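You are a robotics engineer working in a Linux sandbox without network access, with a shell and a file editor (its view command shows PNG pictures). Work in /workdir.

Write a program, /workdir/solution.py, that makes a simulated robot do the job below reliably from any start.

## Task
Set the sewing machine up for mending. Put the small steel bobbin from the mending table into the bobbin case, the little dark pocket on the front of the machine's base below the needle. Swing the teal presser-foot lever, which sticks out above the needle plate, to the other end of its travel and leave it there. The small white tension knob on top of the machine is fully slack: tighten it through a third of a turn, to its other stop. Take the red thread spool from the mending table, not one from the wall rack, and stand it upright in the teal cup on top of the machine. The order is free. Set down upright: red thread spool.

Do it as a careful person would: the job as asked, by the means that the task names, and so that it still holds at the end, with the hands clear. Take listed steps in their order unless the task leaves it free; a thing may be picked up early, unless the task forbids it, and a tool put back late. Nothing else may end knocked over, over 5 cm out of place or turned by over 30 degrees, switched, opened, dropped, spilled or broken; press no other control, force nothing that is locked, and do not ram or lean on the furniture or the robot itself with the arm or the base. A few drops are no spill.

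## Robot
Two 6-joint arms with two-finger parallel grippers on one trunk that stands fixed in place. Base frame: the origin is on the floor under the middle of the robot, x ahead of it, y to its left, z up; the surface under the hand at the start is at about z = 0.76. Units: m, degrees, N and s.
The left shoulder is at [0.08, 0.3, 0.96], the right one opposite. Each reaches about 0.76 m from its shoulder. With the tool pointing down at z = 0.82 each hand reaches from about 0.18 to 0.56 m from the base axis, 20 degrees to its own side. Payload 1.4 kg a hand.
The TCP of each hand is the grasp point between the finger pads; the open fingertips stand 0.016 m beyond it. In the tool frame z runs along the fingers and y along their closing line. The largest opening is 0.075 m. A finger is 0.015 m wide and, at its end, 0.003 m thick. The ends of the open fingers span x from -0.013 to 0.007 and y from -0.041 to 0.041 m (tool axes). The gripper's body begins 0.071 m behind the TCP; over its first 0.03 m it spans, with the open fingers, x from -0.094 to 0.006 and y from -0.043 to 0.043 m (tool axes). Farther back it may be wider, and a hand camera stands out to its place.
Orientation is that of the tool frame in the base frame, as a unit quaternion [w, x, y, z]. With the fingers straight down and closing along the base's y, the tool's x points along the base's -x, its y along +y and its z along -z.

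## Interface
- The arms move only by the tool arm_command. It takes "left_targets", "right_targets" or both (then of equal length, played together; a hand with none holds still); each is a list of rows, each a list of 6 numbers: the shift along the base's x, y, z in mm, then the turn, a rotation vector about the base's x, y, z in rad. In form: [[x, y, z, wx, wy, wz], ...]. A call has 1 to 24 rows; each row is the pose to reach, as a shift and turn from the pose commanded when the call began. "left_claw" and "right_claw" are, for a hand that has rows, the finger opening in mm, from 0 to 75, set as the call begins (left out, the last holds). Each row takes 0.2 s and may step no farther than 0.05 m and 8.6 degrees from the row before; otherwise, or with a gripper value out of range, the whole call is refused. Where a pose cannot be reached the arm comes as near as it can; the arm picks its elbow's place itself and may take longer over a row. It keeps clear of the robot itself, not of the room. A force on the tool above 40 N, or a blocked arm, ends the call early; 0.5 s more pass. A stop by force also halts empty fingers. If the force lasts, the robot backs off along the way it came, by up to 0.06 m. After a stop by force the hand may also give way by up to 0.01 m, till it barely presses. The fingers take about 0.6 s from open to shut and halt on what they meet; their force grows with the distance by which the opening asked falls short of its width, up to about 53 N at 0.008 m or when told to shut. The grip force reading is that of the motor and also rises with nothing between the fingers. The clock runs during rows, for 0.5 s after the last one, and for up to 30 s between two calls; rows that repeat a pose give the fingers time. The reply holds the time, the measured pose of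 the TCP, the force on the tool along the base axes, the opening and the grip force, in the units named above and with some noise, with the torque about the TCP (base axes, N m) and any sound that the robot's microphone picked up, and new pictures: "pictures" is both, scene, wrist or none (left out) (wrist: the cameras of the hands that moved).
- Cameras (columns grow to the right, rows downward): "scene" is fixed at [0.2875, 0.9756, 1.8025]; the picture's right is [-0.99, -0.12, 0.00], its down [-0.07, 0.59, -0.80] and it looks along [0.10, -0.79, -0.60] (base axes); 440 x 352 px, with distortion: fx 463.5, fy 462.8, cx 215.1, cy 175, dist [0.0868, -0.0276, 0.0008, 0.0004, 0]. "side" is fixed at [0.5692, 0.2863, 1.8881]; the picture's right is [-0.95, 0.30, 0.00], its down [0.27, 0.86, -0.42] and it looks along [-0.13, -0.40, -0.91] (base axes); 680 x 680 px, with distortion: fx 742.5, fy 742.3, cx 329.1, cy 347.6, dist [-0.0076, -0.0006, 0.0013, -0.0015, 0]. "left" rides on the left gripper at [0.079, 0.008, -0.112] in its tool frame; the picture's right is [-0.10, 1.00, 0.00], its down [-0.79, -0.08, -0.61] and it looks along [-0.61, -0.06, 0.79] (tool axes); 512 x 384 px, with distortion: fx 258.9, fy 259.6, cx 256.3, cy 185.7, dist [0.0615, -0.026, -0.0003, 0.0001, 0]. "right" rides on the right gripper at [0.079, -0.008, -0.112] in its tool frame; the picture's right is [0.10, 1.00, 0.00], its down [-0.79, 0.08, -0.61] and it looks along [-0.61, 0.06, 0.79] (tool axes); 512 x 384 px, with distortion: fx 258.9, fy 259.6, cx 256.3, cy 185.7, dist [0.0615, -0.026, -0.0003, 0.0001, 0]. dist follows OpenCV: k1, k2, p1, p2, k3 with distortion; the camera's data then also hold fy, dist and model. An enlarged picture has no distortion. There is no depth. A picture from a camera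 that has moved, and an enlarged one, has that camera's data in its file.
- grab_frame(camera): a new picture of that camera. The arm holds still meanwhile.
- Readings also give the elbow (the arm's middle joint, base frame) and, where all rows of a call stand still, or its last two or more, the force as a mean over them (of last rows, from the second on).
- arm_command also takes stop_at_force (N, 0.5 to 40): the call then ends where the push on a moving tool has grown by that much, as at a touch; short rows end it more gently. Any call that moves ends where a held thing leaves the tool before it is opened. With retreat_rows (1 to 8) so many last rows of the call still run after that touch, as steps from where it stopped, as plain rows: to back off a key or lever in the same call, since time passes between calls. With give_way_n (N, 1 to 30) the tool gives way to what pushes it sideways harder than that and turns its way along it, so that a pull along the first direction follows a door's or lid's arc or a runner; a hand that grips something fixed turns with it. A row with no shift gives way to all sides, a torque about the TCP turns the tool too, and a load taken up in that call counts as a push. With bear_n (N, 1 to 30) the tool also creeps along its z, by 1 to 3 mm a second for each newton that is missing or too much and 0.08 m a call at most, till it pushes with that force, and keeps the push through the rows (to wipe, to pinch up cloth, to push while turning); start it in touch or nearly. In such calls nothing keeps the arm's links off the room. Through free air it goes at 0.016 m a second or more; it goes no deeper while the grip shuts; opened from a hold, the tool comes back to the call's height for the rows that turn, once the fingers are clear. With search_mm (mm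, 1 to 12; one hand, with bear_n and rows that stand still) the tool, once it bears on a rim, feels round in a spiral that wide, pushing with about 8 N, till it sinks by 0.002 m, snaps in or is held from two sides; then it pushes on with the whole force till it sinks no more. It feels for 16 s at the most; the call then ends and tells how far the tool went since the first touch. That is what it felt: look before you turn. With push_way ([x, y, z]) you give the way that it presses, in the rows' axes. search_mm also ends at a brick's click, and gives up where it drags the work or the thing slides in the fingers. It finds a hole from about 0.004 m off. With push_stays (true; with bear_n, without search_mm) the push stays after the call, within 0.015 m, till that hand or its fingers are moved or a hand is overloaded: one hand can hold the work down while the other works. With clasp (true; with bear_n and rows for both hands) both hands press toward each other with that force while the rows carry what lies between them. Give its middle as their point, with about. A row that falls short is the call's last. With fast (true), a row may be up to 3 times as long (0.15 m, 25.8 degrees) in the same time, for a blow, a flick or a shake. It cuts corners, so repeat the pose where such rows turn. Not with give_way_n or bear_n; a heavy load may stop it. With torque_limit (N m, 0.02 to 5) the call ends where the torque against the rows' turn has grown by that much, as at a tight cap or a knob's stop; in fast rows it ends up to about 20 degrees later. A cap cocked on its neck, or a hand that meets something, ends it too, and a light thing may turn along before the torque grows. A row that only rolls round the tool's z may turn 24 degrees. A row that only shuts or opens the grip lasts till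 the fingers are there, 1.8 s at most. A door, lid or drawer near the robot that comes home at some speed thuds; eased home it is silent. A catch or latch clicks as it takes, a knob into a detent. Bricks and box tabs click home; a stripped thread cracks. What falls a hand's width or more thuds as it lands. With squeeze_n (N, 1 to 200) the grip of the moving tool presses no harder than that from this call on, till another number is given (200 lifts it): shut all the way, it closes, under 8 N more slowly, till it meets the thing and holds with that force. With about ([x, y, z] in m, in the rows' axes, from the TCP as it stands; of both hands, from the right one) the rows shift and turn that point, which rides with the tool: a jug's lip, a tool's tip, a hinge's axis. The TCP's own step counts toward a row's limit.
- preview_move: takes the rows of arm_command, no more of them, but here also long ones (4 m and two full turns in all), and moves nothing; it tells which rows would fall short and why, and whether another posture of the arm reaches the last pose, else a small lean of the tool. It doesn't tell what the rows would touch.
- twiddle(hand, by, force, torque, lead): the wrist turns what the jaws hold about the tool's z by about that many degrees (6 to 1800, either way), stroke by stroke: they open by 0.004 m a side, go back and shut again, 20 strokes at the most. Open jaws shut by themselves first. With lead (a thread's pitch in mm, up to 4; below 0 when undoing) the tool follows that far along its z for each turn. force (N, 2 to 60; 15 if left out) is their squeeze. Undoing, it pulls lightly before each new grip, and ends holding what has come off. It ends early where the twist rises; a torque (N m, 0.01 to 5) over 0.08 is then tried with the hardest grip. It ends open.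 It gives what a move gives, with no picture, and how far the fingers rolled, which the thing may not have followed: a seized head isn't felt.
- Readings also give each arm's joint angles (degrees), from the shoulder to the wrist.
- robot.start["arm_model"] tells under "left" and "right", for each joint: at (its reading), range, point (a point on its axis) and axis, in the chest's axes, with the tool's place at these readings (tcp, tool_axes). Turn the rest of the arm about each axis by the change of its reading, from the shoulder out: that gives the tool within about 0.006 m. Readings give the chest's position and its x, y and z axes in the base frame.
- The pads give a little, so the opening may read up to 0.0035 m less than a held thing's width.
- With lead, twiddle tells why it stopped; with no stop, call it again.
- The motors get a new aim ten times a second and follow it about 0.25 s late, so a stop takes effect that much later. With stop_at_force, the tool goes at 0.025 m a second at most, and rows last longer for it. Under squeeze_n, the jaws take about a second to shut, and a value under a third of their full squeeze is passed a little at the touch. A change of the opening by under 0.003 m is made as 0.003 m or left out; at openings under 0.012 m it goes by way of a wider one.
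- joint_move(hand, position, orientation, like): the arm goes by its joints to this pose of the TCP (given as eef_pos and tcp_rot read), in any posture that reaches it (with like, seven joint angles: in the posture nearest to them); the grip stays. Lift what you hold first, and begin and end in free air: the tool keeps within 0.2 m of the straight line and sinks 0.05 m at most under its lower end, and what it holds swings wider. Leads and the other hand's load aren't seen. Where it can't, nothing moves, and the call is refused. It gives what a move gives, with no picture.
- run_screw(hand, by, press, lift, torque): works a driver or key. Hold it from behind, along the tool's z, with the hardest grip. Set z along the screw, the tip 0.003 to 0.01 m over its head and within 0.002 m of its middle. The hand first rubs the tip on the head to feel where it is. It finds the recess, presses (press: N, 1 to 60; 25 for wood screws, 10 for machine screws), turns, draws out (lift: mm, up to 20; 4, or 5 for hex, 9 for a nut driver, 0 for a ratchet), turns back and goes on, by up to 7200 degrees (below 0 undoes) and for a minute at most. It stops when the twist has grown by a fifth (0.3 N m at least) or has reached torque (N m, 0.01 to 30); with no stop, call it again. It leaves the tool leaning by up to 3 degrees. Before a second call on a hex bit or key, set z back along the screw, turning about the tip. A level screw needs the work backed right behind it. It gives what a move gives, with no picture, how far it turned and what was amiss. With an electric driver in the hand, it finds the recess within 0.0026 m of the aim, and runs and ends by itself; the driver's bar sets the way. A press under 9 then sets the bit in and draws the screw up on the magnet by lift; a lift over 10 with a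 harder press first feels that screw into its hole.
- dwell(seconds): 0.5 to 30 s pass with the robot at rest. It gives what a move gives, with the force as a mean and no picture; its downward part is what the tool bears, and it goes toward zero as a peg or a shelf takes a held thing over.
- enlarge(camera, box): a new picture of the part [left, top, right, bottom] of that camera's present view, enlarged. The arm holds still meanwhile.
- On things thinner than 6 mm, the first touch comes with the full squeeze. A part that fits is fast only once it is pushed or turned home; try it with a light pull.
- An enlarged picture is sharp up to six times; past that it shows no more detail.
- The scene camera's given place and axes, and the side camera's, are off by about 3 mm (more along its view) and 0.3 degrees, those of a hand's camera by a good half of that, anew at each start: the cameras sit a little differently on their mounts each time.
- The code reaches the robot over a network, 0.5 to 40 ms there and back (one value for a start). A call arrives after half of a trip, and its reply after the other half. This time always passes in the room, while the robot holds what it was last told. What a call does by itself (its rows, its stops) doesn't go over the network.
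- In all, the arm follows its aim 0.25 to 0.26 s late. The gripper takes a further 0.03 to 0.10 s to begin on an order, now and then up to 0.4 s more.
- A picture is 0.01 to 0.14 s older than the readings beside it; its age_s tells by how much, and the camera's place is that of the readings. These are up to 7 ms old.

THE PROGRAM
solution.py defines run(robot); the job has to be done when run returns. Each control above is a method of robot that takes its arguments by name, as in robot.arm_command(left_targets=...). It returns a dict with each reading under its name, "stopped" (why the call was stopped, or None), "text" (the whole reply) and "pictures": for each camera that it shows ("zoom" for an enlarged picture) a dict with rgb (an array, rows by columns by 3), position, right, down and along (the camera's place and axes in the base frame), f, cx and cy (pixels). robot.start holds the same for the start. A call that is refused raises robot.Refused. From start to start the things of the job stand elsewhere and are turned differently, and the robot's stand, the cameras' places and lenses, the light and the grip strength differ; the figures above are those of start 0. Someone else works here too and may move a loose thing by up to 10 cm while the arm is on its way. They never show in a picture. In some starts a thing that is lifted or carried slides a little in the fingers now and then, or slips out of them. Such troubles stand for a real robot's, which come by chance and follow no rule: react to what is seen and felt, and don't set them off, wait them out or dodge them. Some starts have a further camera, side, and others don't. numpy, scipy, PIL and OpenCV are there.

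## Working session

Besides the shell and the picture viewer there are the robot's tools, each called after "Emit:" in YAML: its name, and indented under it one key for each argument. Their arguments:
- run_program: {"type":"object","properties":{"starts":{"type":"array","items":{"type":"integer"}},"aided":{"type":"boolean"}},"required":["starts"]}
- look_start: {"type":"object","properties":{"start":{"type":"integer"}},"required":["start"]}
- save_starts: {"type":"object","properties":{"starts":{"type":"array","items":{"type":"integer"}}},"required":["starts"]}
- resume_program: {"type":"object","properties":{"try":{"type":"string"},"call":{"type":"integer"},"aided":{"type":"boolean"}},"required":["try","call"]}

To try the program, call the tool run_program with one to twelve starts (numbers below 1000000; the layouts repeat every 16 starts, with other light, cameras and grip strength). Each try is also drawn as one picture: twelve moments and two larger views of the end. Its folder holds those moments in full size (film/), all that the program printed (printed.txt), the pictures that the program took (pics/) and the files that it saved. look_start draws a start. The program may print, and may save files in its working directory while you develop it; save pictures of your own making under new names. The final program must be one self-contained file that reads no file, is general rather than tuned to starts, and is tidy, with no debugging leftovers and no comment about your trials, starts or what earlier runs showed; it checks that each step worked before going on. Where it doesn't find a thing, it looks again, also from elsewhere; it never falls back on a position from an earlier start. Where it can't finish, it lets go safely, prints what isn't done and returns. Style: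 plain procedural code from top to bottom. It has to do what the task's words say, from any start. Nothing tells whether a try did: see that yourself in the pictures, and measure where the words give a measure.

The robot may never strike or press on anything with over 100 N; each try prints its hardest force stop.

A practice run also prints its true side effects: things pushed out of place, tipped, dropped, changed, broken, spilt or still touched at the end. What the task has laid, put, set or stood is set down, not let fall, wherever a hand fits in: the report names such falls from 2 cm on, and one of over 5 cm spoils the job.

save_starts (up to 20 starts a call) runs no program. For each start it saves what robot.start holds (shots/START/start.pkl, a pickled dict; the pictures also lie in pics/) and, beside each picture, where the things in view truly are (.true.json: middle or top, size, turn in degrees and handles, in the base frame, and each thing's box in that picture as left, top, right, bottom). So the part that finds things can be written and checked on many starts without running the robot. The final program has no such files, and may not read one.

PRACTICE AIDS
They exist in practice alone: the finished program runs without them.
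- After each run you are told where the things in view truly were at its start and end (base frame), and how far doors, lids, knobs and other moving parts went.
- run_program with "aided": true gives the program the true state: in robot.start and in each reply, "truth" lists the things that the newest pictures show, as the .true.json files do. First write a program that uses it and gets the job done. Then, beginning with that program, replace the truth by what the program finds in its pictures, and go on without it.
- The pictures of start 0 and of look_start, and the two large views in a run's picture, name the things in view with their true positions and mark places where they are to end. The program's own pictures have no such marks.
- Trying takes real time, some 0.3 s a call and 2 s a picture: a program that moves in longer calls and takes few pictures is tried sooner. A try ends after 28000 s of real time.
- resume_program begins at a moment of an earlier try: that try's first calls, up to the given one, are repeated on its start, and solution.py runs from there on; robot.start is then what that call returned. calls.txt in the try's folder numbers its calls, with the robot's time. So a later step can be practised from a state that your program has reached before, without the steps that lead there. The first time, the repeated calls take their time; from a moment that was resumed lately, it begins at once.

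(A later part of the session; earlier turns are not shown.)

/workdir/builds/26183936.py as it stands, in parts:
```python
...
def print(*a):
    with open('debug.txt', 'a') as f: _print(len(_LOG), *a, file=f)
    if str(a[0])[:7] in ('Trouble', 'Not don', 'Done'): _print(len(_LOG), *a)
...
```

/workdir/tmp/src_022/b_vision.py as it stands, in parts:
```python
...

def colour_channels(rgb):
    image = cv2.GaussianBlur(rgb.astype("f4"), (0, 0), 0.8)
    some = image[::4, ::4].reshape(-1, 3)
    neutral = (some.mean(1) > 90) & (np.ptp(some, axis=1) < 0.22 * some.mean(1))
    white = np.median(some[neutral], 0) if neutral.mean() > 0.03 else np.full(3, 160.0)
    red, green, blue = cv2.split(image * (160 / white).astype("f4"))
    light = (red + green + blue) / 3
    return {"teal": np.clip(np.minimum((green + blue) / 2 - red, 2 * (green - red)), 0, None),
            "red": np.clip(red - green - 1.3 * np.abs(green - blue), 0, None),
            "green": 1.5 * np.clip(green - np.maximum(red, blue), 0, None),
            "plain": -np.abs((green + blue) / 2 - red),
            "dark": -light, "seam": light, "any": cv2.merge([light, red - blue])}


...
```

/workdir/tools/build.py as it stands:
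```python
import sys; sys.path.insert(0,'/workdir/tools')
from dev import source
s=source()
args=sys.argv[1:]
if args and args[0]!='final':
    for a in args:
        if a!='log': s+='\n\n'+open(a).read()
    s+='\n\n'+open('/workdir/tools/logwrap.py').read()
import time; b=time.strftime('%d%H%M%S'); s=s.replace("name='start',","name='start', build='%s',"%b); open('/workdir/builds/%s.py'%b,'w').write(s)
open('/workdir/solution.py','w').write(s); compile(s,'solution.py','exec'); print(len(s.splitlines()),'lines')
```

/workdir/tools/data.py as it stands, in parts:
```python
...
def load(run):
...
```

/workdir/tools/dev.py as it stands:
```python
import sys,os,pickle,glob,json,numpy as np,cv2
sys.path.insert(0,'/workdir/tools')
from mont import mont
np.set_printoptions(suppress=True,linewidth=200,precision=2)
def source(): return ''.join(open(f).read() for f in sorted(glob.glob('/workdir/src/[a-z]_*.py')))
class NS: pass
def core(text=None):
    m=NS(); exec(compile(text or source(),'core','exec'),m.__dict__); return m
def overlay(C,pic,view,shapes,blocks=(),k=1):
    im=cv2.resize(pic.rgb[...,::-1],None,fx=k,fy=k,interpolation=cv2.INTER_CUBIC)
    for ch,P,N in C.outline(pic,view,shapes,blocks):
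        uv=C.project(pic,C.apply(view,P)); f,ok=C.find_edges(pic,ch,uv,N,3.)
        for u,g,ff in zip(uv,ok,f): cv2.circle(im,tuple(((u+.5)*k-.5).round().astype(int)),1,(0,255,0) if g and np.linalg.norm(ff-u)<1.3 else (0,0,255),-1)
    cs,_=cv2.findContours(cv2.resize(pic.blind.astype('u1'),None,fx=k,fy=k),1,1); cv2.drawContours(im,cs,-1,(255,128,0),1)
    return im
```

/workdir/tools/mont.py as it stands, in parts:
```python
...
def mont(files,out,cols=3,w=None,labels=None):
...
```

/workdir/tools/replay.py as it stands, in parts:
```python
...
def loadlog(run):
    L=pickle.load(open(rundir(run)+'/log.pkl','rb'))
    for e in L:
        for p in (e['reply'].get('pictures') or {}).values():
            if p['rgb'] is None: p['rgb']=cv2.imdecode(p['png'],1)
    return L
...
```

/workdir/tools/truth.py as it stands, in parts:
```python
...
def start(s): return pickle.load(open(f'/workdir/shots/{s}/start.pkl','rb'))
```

Emit:
save_starts:
  starts: [300,301,302,303,304,305,306,307,308,309,310,311,312,313,314,315,316,317,318,319]

```text
shots/300: start.pkl, pics/000_scene.true.json, pics/000_right.true.json, pics/000_left.true.json, pics/000_side.true.json
shots/301: start.pkl, pics/000_scene.true.json, pics/000_right.true.json, pics/000_left.true.json, pics/000_side.true.json
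shots/302: start.pkl, pics/000_scene.true.json, pics/000_right.true.json, pics/000_left.true.json, pics/000_side.true.json
shots/303: start.pkl, pics/000_scene.true.json, pics/000_right.true.json, pics/000_left.true.json, pics/000_side.true.json
shots/304: start.pkl, pics/000_scene.true.json, pics/000_right.true.json, pics/000_left.true.json, pics/000_side.true.json
shots/305: start.pkl, pics/000_scene.true.json, pics/000_right.true.json, pics/000_left.true.json, pics/000_side.true.json
shots/306: start.pkl, pics/000_scene.true.json, pics/000_right.true.json, pics/000_left.true.json, pics/000_side.true.json
shots/307: start.pkl, pics/000_scene.true.json, pics/000_right.true.json, pics/000_left.true.json, pics/000_side.true.json
shots/308: start.pkl, pics/000_scene.true.json, pics/000_right.true.json, pics/000_left.true.json, pics/000_side.true.json
shots/309: start.pkl, pics/000_scene.true.json, pics/000_right.true.json, pics/000_left.true.json, pics/000_side.true.json
shots/310: start.pkl, pics/000_scene.true.json, pics/000_right.true.json, pics/000_left.true.json, pics/000_side.true.json
shots/311: start.pkl, pics/000_scene.true.json, pics/000_right.true.json, pics/000_left.true.json, pics/000_side.true.json
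shots/312: start.pkl, pics/000_scene.true.json, pics/000_right.true.json, pics/000_left.true.json, pics/000_side.true.json
shots/313: start.pkl, pics/000_scene.true.json, pics/000_right.true.json, pics/000_left.true.json, pics/000_side.true.json
shots/314: start.pkl, pics/000_scene.true.json, pics/000_right.true.json, pics/000_left.true.json, pics/000_side.true.json
shots/315: start.pkl, pics/000_scene.true.json, pics/000_right.true.json, pics/000_left.true.json, pics/000_side.true.json
shots/316: start.pkl, pics/000_scene.true.json, pics/000_right.true.json, pics/000_left.true.json, pics/000_side.true.json
shots/317: start.pkl, pics/000_scene.true.json, pics/000_right.true.json, pics/000_left.true.json, pics/000_side.true.json
shots/318: start.pkl, pics/000_scene.true.json, pics/000_right.true.json, pics/000_left.true.json, pics/000_side.true.json
shots/319: start.pkl, pics/000_scene.true.json, pics/000_right.true.json, pics/000_left.true.json, pics/000_side.true.json
```

```bash
cd /workdir && df -h . | tail -1; du -sh shots runs; cat tools/mont.py; ls shots/0 shots/0/pics
```

```text
/dev/vda        252G  6.2G   75G   8% /
237M	shots
4.2G	runs
import sys,cv2,numpy as np,os
def mont(files,out,cols=3,w=None,labels=None):
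    ims=[cv2.imread(f) if isinstance(f,str) else f for f in files]
    w=w or ims[0].shape[1]
    ims=[cv2.resize(i,(w,int(i.shape[0]*w/i.shape[1])),interpolation=cv2.INTER_AREA if i.shape[1]>w else cv2.INTER_CUBIC) for i in ims]
    h=max(i.shape[0] for i in ims)
    o=[]
    for k,(i,f) in enumerate(zip(ims,files)):
        b=np.zeros((h,w,3),np.uint8); b[:i.shape[0]]=i
        l=labels[k] if labels else (os.path.basename(f)[:-4] if isinstance(f,str) else '')
        cv2.putText(b,str(l),(3,14),0,0.45,(0,255,255),1); o.append(b)
    while len(o)%cols: o.append(np.zeros_like(o[0]))
    cv2.imwrite(out,np.vstack([np.hstack(o[i:i+cols]) for i in range(0,len(o),cols)]))
if __name__=='__main__':
    mont(sys.argv[4:],sys.argv[1],int(sys.argv[2]),int(sys.argv[3]))
shots/0:
pics
start.pkl

shots/0/pics:
000_left.json
000_left.png
000_left.true.json
000_right.json
000_right.png
000_right.true.json
000_scene.json
000_scene.png
000_scene.true.json
000_side.json
000_side.png
000_side.true.json
```

Emit:
save_starts:
  starts: [320,321,322,323,324,325,326,327,328,329,330,331,332,333,334,335,336,337,338,339]

```text
shots/320: start.pkl, pics/000_scene.true.json, pics/000_right.true.json, pics/000_left.true.json, pics/000_side.true.json
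shots/321: start.pkl, pics/000_scene.true.json, pics/000_right.true.json, pics/000_left.true.json, pics/000_side.true.json
shots/322: start.pkl, pics/000_scene.true.json, pics/000_right.true.json, pics/000_left.true.json, pics/000_side.true.json
shots/323: start.pkl, pics/000_scene.true.json, pics/000_right.true.json, pics/000_left.true.json, pics/000_side.true.json
shots/324: start.pkl, pics/000_scene.true.json, pics/000_right.true.json, pics/000_left.true.json, pics/000_side.true.json
shots/325: start.pkl, pics/000_scene.true.json, pics/000_right.true.json, pics/000_left.true.json, pics/000_side.true.json
shots/326: start.pkl, pics/000_scene.true.json, pics/000_right.true.json, pics/000_left.true.json, pics/000_side.true.json
shots/327: start.pkl, pics/000_scene.true.json, pics/000_right.true.json, pics/000_left.true.json, pics/000_side.true.json
shots/328: start.pkl, pics/000_scene.true.json, pics/000_right.true.json, pics/000_left.true.json, pics/000_side.true.json
shots/329: start.pkl, pics/000_scene.true.json, pics/000_right.true.json, pics/000_left.true.json, pics/000_side.true.json
shots/330: start.pkl, pics/000_scene.true.json, pics/000_right.true.json, pics/000_left.true.json, pics/000_side.true.json
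shots/331: start.pkl, pics/000_scene.true.json, pics/000_right.true.json, pics/000_left.true.json, pics/000_side.true.json
shots/332: start.pkl, pics/000_scene.true.json, pics/000_right.true.json, pics/000_left.true.json, pics/000_side.true.json
shots/333: start.pkl, pics/000_scene.true.json, pics/000_right.true.json, pics/000_left.true.json, pics/000_side.true.json
shots/334: start.pkl, pics/000_scene.true.json, pics/000_right.true.json, pics/000_left.true.json, pics/000_side.true.json
shots/335: start.pkl, pics/000_scene.true.json, pics/000_right.true.json, pics/000_left.true.json, pics/000_side.true.json
shots/336: start.pkl, pics/000_scene.true.json, pics/000_right.true.json, pics/000_left.true.json, pics/000_side.true.json
shots/337: start.pkl, pics/000_scene.true.json, pics/000_right.true.json, pics/000_left.true.json, pics/000_side.true.json
shots/338: start.pkl, pics/000_scene.true.json, pics/000_right.true.json, pics/000_left.true.json, pics/000_side.true.json
shots/339: start.pkl, pics/000_scene.true.json, pics/000_right.true.json, pics/000_left.true.json, pics/000_side.true.json
```

Emit:
save_starts:
  starts: [340,341,342,343,344,345,346,347,348,349,350,351,352,353,354,355,356,357,358,359]

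```text
shots/340: start.pkl, pics/000_scene.true.json, pics/000_right.true.json, pics/000_left.true.json, pics/000_side.true.json
shots/341: start.pkl, pics/000_scene.true.json, pics/000_right.true.json, pics/000_left.true.json, pics/000_side.true.json
shots/342: start.pkl, pics/000_scene.true.json, pics/000_right.true.json, pics/000_left.true.json, pics/000_side.true.json
shots/343: start.pkl, pics/000_scene.true.json, pics/000_right.true.json, pics/000_left.true.json, pics/000_side.true.json
shots/344: start.pkl, pics/000_scene.true.json, pics/000_right.true.json, pics/000_left.true.json, pics/000_side.true.json
shots/345: start.pkl, pics/000_scene.true.json, pics/000_right.true.json, pics/000_left.true.json, pics/000_side.true.json
shots/346: start.pkl, pics/000_scene.true.json, pics/000_right.true.json, pics/000_left.true.json, pics/000_side.true.json
shots/347: start.pkl, pics/000_scene.true.json, pics/000_right.true.json, pics/000_left.true.json, pics/000_side.true.json
shots/348: start.pkl, pics/000_scene.true.json, pics/000_right.true.json, pics/000_left.true.json, pics/000_side.true.json
shots/349: start.pkl, pics/000_scene.true.json, pics/000_right.true.json, pics/000_left.true.json, pics/000_side.true.json
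shots/350: start.pkl, pics/000_scene.true.json, pics/000_right.true.json, pics/000_left.true.json, pics/000_side.true.json
shots/351: start.pkl, pics/000_scene.true.json, pics/000_right.true.json, pics/000_left.true.json, pics/000_side.true.json
shots/352: start.pkl, pics/000_scene.true.json, pics/000_right.true.json, pics/000_left.true.json, pics/000_side.true.json
shots/353: start.pkl, pics/000_scene.true.json, pics/000_right.true.json, pics/000_left.true.json, pics/000_side.true.json
shots/354: start.pkl, pics/000_scene.true.json, pics/000_right.true.json, pics/000_left.true.json, pics/000_side.true.json
shots/355: start.pkl, pics/000_scene.true.json, pics/000_right.true.json, pics/000_left.true.json, pics/000_side.true.json
shots/356: start.pkl, pics/000_scene.true.json, pics/000_right.true.json, pics/000_left.true.json, pics/000_side.true.json
shots/357: start.pkl, pics/000_scene.true.json, pics/000_right.true.json, pics/000_left.true.json, pics/000_side.true.json
shots/358: start.pkl, pics/000_scene.true.json, pics/000_right.true.json, pics/000_left.true.json, pics/000_side.true.json
shots/359: start.pkl, pics/000_scene.true.json, pics/000_right.true.json, pics/000_left.true.json, pics/000_side.true.json
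```

Emit:
save_starts:
  starts: [360,361,362,363,364,365,366,367,368,369,370,371,372,373,374,375,376,377,378,111]

```text
shots/360: start.pkl, pics/000_scene.true.json, pics/000_right.true.json, pics/000_left.true.json, pics/000_side.true.json
shots/361: start.pkl, pics/000_scene.true.json, pics/000_right.true.json, pics/000_left.true.json, pics/000_side.true.json
shots/362: start.pkl, pics/000_scene.true.json, pics/000_right.true.json, pics/000_left.true.json, pics/000_side.true.json
shots/363: start.pkl, pics/000_scene.true.json, pics/000_right.true.json, pics/000_left.true.json, pics/000_side.true.json
shots/364: start.pkl, pics/000_scene.true.json, pics/000_right.true.json, pics/000_left.true.json, pics/000_side.true.json
shots/365: start.pkl, pics/000_scene.true.json, pics/000_right.true.json, pics/000_left.true.json, pics/000_side.true.json
shots/366: start.pkl, pics/000_scene.true.json, pics/000_right.true.json, pics/000_left.true.json, pics/000_side.true.json
shots/367: start.pkl, pics/000_scene.true.json, pics/000_right.true.json, pics/000_left.true.json, pics/000_side.true.json
shots/368: start.pkl, pics/000_scene.true.json, pics/000_right.true.json, pics/000_left.true.json, pics/000_side.true.json
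shots/369: start.pkl, pics/000_scene.true.json, pics/000_right.true.json, pics/000_left.true.json, pics/000_side.true.json
shots/370: start.pkl, pics/000_scene.true.json, pics/000_right.true.json, pics/000_left.true.json, pics/000_side.true.json
shots/371: start.pkl, pics/000_scene.true.json, pics/000_right.true.json, pics/000_left.true.json, pics/000_side.true.json
shots/372: start.pkl, pics/000_scene.true.json, pics/000_right.true.json, pics/000_left.true.json, pics/000_side.true.json
shots/373: start.pkl, pics/000_scene.true.json, pics/000_right.true.json, pics/000_left.true.json, pics/000_side.true.json
shots/374: start.pkl, pics/000_scene.true.json, pics/000_right.true.json, pics/000_left.true.json, pics/000_side.true.json
shots/375: start.pkl, pics/000_scene.true.json, pics/000_right.true.json, pics/000_left.true.json, pics/000_side.true.json
shots/376: start.pkl, pics/000_scene.true.json, pics/000_right.true.json, pics/000_left.true.json, pics/000_side.true.json
shots/377: start.pkl, pics/000_scene.true.json, pics/000_right.true.json, pics/000_left.true.json, pics/000_side.true.json
shots/378: start.pkl, pics/000_scene.true.json, pics/000_right.true.json, pics/000_left.true.json, pics/000_side.true.json
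shots/111: start.pkl, pics/000_scene.true.json, pics/000_right.true.json, pics/000_left.true.json, pics/000_side.true.json
```

```bash
cd /workdir/tools && cat > t43.py <<'E'
from dev import *
rows={}
for d in sorted(glob.glob('/workdir/shots/*'),key=lambda s:int(s.split('/')[-1])):
    s=int(d.split('/')[-1]); st=pickle.load(open(d+'/start.pkl','rb'))
    for cam,p in st['pictures'].items():
        im=p['rgb'].astype('f4'); g=im.mean(2)
        med=np.median(im.reshape(-1,3),0)
        hp=g-cv2.GaussianBlur(g,(0,0),1.0)
        noise=np.median(np.abs(hp))*1.48
        e1=np.abs(cv2.Sobel(cv2.GaussianBlur(g,(0,0),0.6),-1,1,0)); e2=np.abs(cv2.Sobel(cv2.GaussianBlur(g,(0,0),2),-1,1,0))
        sharp=np.percentile(e1,99.5)/np.percentile(e2,99.5)
        rows.setdefault(cam,[]).append([s,med.mean(),np.log(med[0]/med[2]),np.log(med[1]**2/med[0]/med[2])/2,noise,sharp,(im.max(2)>=254).mean()])
names=['bright','r/b','g','noise','sharp','sat']
for cam,r in rows.items():
    r=np.array(r); print(cam,len(r))
    for k,n in enumerate(names,1):
        o=np.argsort(r[:,k]); print('  ',n,'med %.3f sd %.3f'%(np.median(r[:,k]),r[:,k].std()),'low',[(int(r[i,0]),round(r[i,k],2)) for i in o[:4]],'high',[(int(r[i,0]),round(r[i,k],2)) for i in o[::-1][:4]])
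    print('   111:',r[r[:,0]==111])
E
timeout 500 python3 t43.py 2>&1 | sed 's/np.float64//g'
```

```text
scene 116
   bright med 99.500 sd 9.578 low [(332, (80.67)), (369, (81.33)), (20, (81.67)), (344, (82.0))] high [(111, (131.0)), (364, (120.67)), (318, (118.67)), (366, (117.67))]
   r/b med 0.267 sd 0.085 low [(366, (0.03)), (364, (0.03)), (314, (0.07)), (318, (0.08))] high [(5, (0.43)), (346, (0.42)), (342, (0.42)), (359, (0.41))]
   g med 0.047 sd 0.028 low [(10, (-0.02)), (334, (-0.02)), (111, (-0.01)), (367, (-0.0))] high [(324, (0.11)), (7, (0.11)), (378, (0.11)), (28, (0.1))]
   noise med 1.338 sd 0.425 low [(4, (0.69)), (332, (0.81)), (365, (0.84)), (334, (0.87))] high [(348, (2.56)), (22, (2.45)), (310, (2.45)), (364, (2.36))]
   sharp med 2.113 sd 0.118 low [(327, (1.8)), (324, (1.85)), (350, (1.89)), (365, (1.89))] high [(29, (2.42)), (31, (2.34)), (351, (2.31)), (325, (2.28))]
   sat med 0.000 sd 0.000 low [(0, (0.0)), (2, (0.0)), (3, (0.0)), (4, (0.0))] high [(364, (0.0)), (331, (0.0)), (371, (0.0)), (31, (0.0))]
   111: [[111.   131.     0.14  -0.01   1.98   2.15   0.  ]]
right 116
   bright med 118.167 sd 12.145 low [(15, (94.33)), (340, (95.33)), (370, (96.67)), (357, (99.67))] high [(337, (199.0)), (315, (144.33)), (371, (141.33)), (316, (134.67))]
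   r/b med 0.528 sd 0.062 low [(335, (0.31)), (111, (0.33)), (367, (0.38)), (15, (0.41))] high [(6, (0.78)), (10, (0.63)), (359, (0.63)), (310, (0.62))]
   g med 0.052 sd 0.012 low [(323, (0.02)), (365, (0.02)), (358, (0.03)), (353, (0.03))] high [(12, (0.09)), (15, (0.08)), (77777, (0.08)), (301, (0.07))]
   noise med 0.984 sd 0.379 low [(343, (0.56)), (28, (0.57)), (1, (0.59)), (6, (0.59))] high [(77777, (1.9)), (367, (1.8)), (334, (1.8)), (312, (1.79))]
   sharp med 1.667 sd 0.107 low [(5, (1.46)), (123461, (1.47)), (0, (1.48)), (353, (1.49))] high [(347, (1.88)), (323, (1.88)), (19, (1.86)), (311, (1.86))]
   sat med 0.000 sd 0.037 low [(0, (0.0)), (1, (0.0)), (2, (0.0)), (3, (0.0))] high [(337, (0.4)), (315, (0.0)), (311, (0.0)), (123461, (0.0))]
   111: [[111.   122.33   0.33   0.05   0.96   1.79   0.  ]]
left 116
   bright med 105.000 sd 9.961 low [(20, (78.0)), (351, (88.67)), (111, (89.67)), (7, (90.0))] high [(31, (143.0)), (3, (131.33)), (348, (128.33)), (333, (125.67))]
   r/b med 0.307 sd 0.124 low [(367, (0.07)), (16, (0.11)), (31, (0.11)), (369, (0.12))] high [(13, (0.57)), (29, (0.54)), (28, (0.53)), (332, (0.53))]
   g med 0.047 sd 0.030 low [(302, (-0.02)), (358, (-0.02)), (3, (-0.0)), (329, (-0.0))] high [(376, (0.1)), (24, (0.1)), (1, (0.1)), (23, (0.1))]
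   noise med 1.052 sd 0.385 low [(14, (0.55)), (376, (0.57)), (24, (0.58)), (3, (0.59))] high [(362, (1.97)), (326, (1.91)), (321, (1.87)), (21, (1.86))]
   sharp med 1.830 sd 0.124 low [(111, (1.54)), (372, (1.56)), (1000, (1.59)), (13, (1.6))] high [(364, (2.1)), (327, (2.08)), (301, (2.05)), (360, (2.05))]
   sat med 0.000 sd 0.000 low [(0, (0.0)), (1, (0.0)), (2, (0.0)), (3, (0.0))] high [(31, (0.01)), (319, (0.0)), (22, (0.0)), (123461, (0.0))]
   111: [[111.    89.67   0.44   0.03   1.09   1.54   0.  ]]
side 116
   bright med 101.000 sd 8.061 low [(344, (73.67)), (4, (82.33)), (373, (82.67)), (14, (83.0))] high [(5, (123.0)), (333, (119.0)), (339, (118.67)), (372, (113.67))]
   r/b med 0.286 sd 0.073 low [(311, (0.14)), (1000, (0.14)), (29, (0.15)), (25, (0.15))] high [(368, (0.47)), (6, (0.46)), (350, (0.45)), (325, (0.44))]
   g med 0.074 sd 0.025 low [(21, (0.01)), (320, (0.01)), (324, (0.01)), (337, (0.03))] high [(368, (0.13)), (15, (0.13)), (372, (0.12)), (29, (0.12))]
   noise med 1.080 sd 0.366 low [(343, (0.6)), (355, (0.61)), (305, (0.63)), (304, (0.63))] high [(324, (2.16)), (320, (2.04)), (316, (1.99)), (22, (1.88))]
   sharp med 1.965 sd 0.096 low [(353, (1.7)), (31, (1.73)), (29, (1.75)), (25, (1.77))] high [(320, (2.19)), (111, (2.16)), (377, (2.13)), (376, (2.11))]
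   sat med 0.000 sd 0.000 low [(0, (0.0)), (1, (0.0)), (2, (0.0)), (3, (0.0))] high [(339, (0.0)), (5, (0.0)), (374, (0.0)), (17, (0.0))]
   111: [[111.    98.     0.27   0.07   1.58   2.16   0.  ]]
```

```bash
cd /workdir && python3 - <<'E'
import sys; sys.path.insert(0,'tools')
from mont import mont
sel=[(337,'right'),(337,'left'),(315,'right'),(111,'left'),(111,'right'),(13,'left'),(332,'left'),(367,'left'),(20,'left'),(6,'right'),(335,'right'),(337,'side')]
mont([f'shots/{s}/pics/000_{c}.png' for s,c in sel],'tmp/m.png',4,420,[f'{s} {c}' for s,c in sel])
E
```

```text
(no output)
```

View /workdir/tmp/m.png

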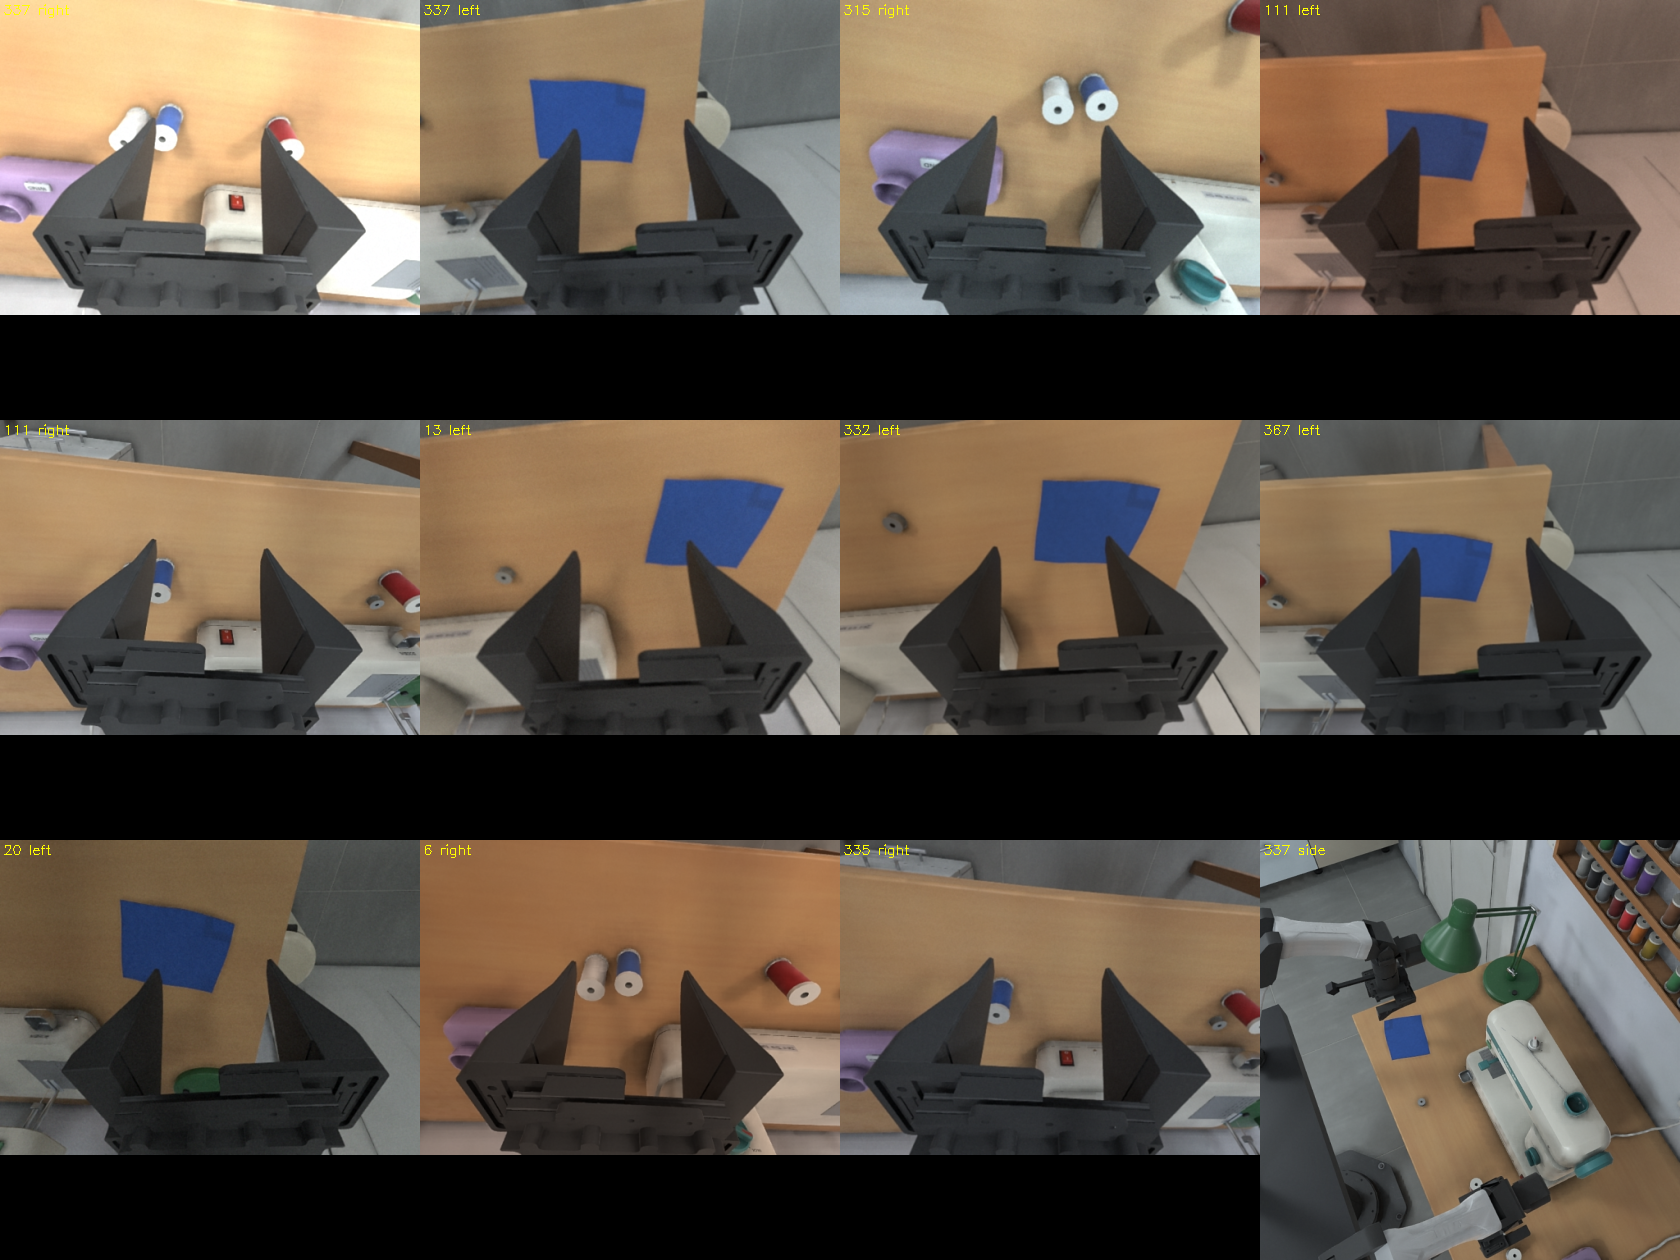

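```bash
cd /workdir/tools && cat > t44.py <<'E'
from dev import *
rows={}
for d in sorted(glob.glob('/workdir/shots/*'),key=lambda s:int(s.split('/')[-1])):
    s=int(d.split('/')[-1]); st=pickle.load(open(d+'/start.pkl','rb'))
    for cam,p in st['pictures'].items():
        im=cv2.GaussianBlur(p['rgb'].astype('f4'),(0,0),1.5)+1
        px=im[::3,::3].reshape(-1,3); l=np.log(px)
        # table pixels: the orange mode
        c=np.c_[l[:,0]-l[:,2],l[:,1]-(l[:,0]+l[:,2])/2]
        t=(c[:,0]>np.percentile(c[:,0],85)-0.12)&(px.mean(1)>60)
        tab=np.median(px[t],0)
        n=(c[:,0]<np.log(tab[0]/tab[2])-0.35)&(c[:,0]>np.log(tab[0]/tab[2])-0.85)&(px.mean(1)>25)
        neu=np.median(c[n],0)
        rows.setdefault(cam,[]).append([s,tab.mean(),np.log(tab[0]/tab[2]),neu[0],neu[1]])
names=['table bright','table r/b','neutral r/b','neutral g']
for cam,r in rows.items():
    r=np.array(r); print(cam,len(r))
    for k,n in enumerate(names,1):
        o=np.argsort(r[:,k]); print('  ',n,'med %.3f sd %.3f'%(np.median(r[:,k]),r[:,k].std()),'low',[(int(r[i,0]),round(r[i,k],2)) for i in o[:4]],'high',[(int(r[i,0]),round(r[i,k],2)) for i in o[::-1][:4]])
E
timeout 500 python3 t44.py 2>&1 | sed 's/np.float64//g'
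```

```text
scene 116
   table bright med 95.675 sd 8.223 low [(370, (80.77)), (317, (81.56)), (337, (81.65)), (26, (81.95))] high [(346, (121.75)), (13, (116.12)), (321, (114.98)), (333, (110.05))]
   table r/b med 0.585 sd 0.049 low [(321, (0.44)), (364, (0.45)), (318, (0.46)), (14, (0.48))] high [(372, (0.72)), (25, (0.7)), (359, (0.68)), (308, (0.67))]
   neutral r/b med -0.014 sd 0.041 low [(364, (-0.14)), (321, (-0.12)), (305, (-0.11)), (318, (-0.09))] high [(372, (0.11)), (25, (0.08)), (359, (0.07)), (15, (0.06))]
   neutral g med 0.013 sd 0.010 low [(361, (-0.02)), (12, (-0.01)), (304, (-0.01)), (358, (-0.01))] high [(345, (0.04)), (303, (0.03)), (366, (0.03)), (317, (0.03))]
right 116
   table bright med 126.159 sd 12.654 low [(340, (102.84)), (370, (104.75)), (357, (105.0)), (15, (107.67))] high [(337, (207.25)), (315, (154.74)), (371, (152.32)), (316, (145.01))]
   table r/b med 0.575 sd 0.050 low [(315, (0.45)), (27, (0.46)), (320, (0.48)), (304, (0.49))] high [(6, (0.79)), (10, (0.68)), (310, (0.66)), (319, (0.65))]
   neutral r/b med -0.014 sd 0.053 low [(320, (-0.14)), (27, (-0.13)), (315, (-0.13)), (304, (-0.11))] high [(6, (0.2)), (10, (0.1)), (319, (0.08)), (333, (0.08))]
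   neutral g med 0.009 sd 0.012 low [(367, (-0.02)), (6, (-0.02)), (323, (-0.02)), (10, (-0.02))] high [(12, (0.04)), (14, (0.03)), (77777, (0.03)), (345, (0.03))]
left 116
   table bright med 121.670 sd 10.703 low [(20, (86.03)), (363, (100.61)), (27, (104.85)), (341, (108.02))] high [(31, (179.76)), (3, (143.76)), (17, (142.27)), (319, (140.66))]
   table r/b med 0.570 sd 0.050 low [(323, (0.45)), (300, (0.46)), (16, (0.5)), (337, (0.51))] high [(111, (0.86)), (311, (0.68)), (320, (0.67)), (358, (0.67))]
   neutral r/b med -0.000 sd 0.050 low [(323, (-0.12)), (300, (-0.11)), (324, (-0.07)), (24, (-0.06))] high [(111, (0.3)), (319, (0.12)), (311, (0.11)), (358, (0.11))]
   neutral g med 0.017 sd 0.011 low [(111, (-0.04)), (323, (-0.03)), (358, (-0.01)), (3, (-0.01))] high [(31, (0.04)), (377, (0.03)), (345, (0.03)), (12, (0.03))]
side 116
   table bright med 107.287 sd 8.769 low [(344, (83.13)), (373, (84.14)), (111, (87.15)), (14, (87.3))] high [(309, (126.6)), (8, (126.37)), (24, (124.56)), (339, (124.09))]
   table r/b med 0.584 sd 0.047 low [(29, (0.39)), (311, (0.47)), (1000, (0.47)), (355, (0.48))] high [(368, (0.67)), (317, (0.67)), (352, (0.66)), (28, (0.66))]
   neutral r/b med -0.012 sd 0.042 low [(29, (-0.17)), (311, (-0.13)), (370, (-0.12)), (326, (-0.1))] high [(368, (0.06)), (319, (0.06)), (28, (0.06)), (312, (0.05))]
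   neutral g med 0.017 sd 0.009 low [(28, (0.0)), (5003, (0.0)), (316, (0.0)), (13, (0.0))] high [(368, (0.06)), (29, (0.05)), (26, (0.05)), (15, (0.04))]
```

```bash
cd /workdir/tools && cat > t45.py <<'E'
from replay import *
def old(image):
    some=image[::4,::4].reshape(-1,3)
    neutral=(some.mean(1)>90)&(np.ptp(some,axis=1)<0.22*some.mean(1))
    return np.median(some[neutral],0) if neutral.mean()>0.03 else np.full(3,160.)
def new(image):
    some = image[::4, ::4].reshape(-1, 3) + 1
    red, green, blue = np.log(some).T
    warmth, light = red - blue, some.mean(1)
    pale = (np.abs(warmth) < 0.45) & (np.abs(green - (red + blue) / 2) < 0.1) & (light > 0.8 * light.mean())
    if pale.mean() < 0.03:
        return np.full(3, 1.3*light.mean())
    coolest = np.quantile(warmth[pale], 0.02 / pale.mean())
    return np.median(some[pale & (warmth < coolest + 0.25)], 0)
def lc(w): l=np.log(w); return np.array([l.mean(),l[0]-l[2],l[1]-(l[0]+l[2])/2])
ims=[]
for run in sys.argv[1:]:
    L=loadlog(run)
    for i,e in enumerate(L):
        for n,p in (e['reply'].get('pictures') or {}).items():
            ims.append((run,i,e['args'].get('camera',n),n=='zoom',cv2.GaussianBlur(p['rgb'].astype('f4'),(0,0),0.8)[::2,::2].repeat(2,0).repeat(2,1)))
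for zoom in (False,True):
    S=[x for x in ims if x[3]==zoom]; print('zoom',zoom,len(S),'mean light',np.percentile([x[4].mean() for x in S],[1,10,50,90,99]))
    base=np.array([lc(new(x[4])) for x in S]); o=np.array([lc(old(x[4])) for x in S])
    print(' new-old pct 1,10,50,90,99'); print(np.percentile(base-o,[1,10,50,90,99],axis=0).T)
    for name,g in dict(warm=(1.16,0.97,0.86),cool=(0.86,1.02,1.16),dark=(.55,.55,.55),bright=(1.65,1.65,1.65)).items():
        g=np.array(g,'f4'); r=np.array([lc(new(np.clip(x[4]*g,0,255))/g) for x in S])-base
        print(' ',name,'light',np.percentile(r[:,0],[1,10,50,90,99]),'warmth',np.percentile(r[:,1],[1,10,50,90,99]))
E
timeout 550 python3 t45.py 022_start110 022_start109 022_start108 022_start104
```

```text
zoom False 189 mean light [ 77.85  84.41  97.44 111.02 117.84]
 new-old pct 1,10,50,90,99
[[-0.09 -0.03 -0.    0.01  0.02]
 [-0.02 -0.01  0.    0.01  0.03]
 [-0.01 -0.    0.    0.    0.01]]
  warm light [-0.   -0.    0.    0.02  0.03] warmth [-0.02 -0.01 -0.   -0.   -0.  ]
  cool light [-0.   -0.    0.    0.    0.01] warmth [0.   0.   0.   0.   0.01]
  dark light [0.   0.   0.01 0.01 0.01] warmth [-0. -0.  0.  0.  0.]
  bright light [-0.15 -0.04 -0.   -0.   -0.  ] warmth [-0.06 -0.01  0.    0.02  0.08]
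zoom True 120 mean light [ 77.16  92.13 109.68 131.05 147.84]
 new-old pct 1,10,50,90,99
[[-0.69 -0.04  0.01  0.02  0.03]
 [-0.02 -0.01  0.    0.01  0.14]
 [-0.01 -0.    0.    0.    0.04]]
  warm light [-0.   -0.    0.    0.04  0.21] warmth [-0.43 -0.04 -0.   -0.    0.01]
  cool light [-0.26 -0.   -0.    0.    0.  ] warmth [0.   0.   0.   0.   0.59]
  dark light [0.   0.   0.01 0.01 0.01] warmth [-0. -0. -0.  0.  0.]
  bright light [-0.13 -0.05 -0.   -0.   -0.  ] warmth [-0.1  -0.01  0.    0.02  0.08]
```

```bash
cd /workdir && python3 - <<'E'
p='src/b_vision.py'; s=open(p).read()
old=s[s.index('def colour_channels(rgb):'):s.index('    light = (red + green + blue) / 3')]
new='''def white_point(image):
    """The colour that pale things have in a picture; the table's wood is warmer than they are."""
    some = image[::4, ::4].reshape(-1, 3) + 1
    red, green, blue = np.log(some).T
    warmth, light = red - blue, some.mean(1)
    pale = (np.abs(warmth) < 0.45) & (np.abs(green - (red + blue) / 2) < 0.1) & (light > 0.8 * light.mean())
    if pale.mean() < 0.03:
        return np.full(3, 1.3 * light.mean())
    coolest = np.quantile(warmth[pale], 0.02 / pale.mean())
    return np.median(some[pale & (warmth < coolest + 0.25)], 0)


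def colour_channels(rgb):
    image = cv2.GaussianBlur(rgb.astype("f4"), (0, 0), 0.8)
    red, green, blue = cv2.split(image * (160 / white_point(image)).astype("f4"))
'''
s=s.replace(old,new); open(p,'w').write(s)
E
cat > exp/degrade.py <<'E'
_KINDS = ['warm', 'cool', 'dark', 'bright', 'blur', 'noise']
def _spoil(rgb, kind, rng):
    im = rgb.astype('f4')
    if kind == 'warm': im = im * np.array([1.1, 0.92, 0.83], 'f4')
    if kind == 'cool': im = im * np.array([0.85, 1.01, 1.13], 'f4')
    if kind == 'dark': im = im * 0.55 + rng.normal(0, 1.0, im.shape)
    if kind == 'bright': im = im * 1.6
    if kind == 'blur': im = cv2.GaussianBlur(im, (0, 0), 1.1)
    if kind == 'noise': im = im + rng.normal(0, 5, im.shape)
    return np.clip(im, 0, 255).round().astype('u1')
class _Spoilt:
    def __init__(self, robot):
        self.robot, self.Refused = robot, robot.Refused
        self.rng = np.random.default_rng(int(robot.start['pictures']['scene']['rgb'].sum()))
        self.kinds = dict(zip(('left', 'right', 'scene', 'side'), self.rng.choice(_KINDS, 4)))
        print('Trouble-free note:', {k: str(v) for k, v in self.kinds.items()})
        self.start = self.fix(robot.start, None)
    def fix(self, reply, camera):
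        if not reply.get('pictures'): return reply
        return dict(reply, pictures={n: dict(p, rgb=_spoil(p['rgb'], self.kinds[camera or n], self.rng)) for n, p in reply['pictures'].items()})
    def __getattr__(self, name):
        return lambda **k: self.fix(getattr(self.robot, name)(**k), k.get('camera'))
_plain_run = run
def run(robot):
    _plain_run(_Spoilt(robot))
E
python3 tools/build.py log
```

```text
1395 lines
```

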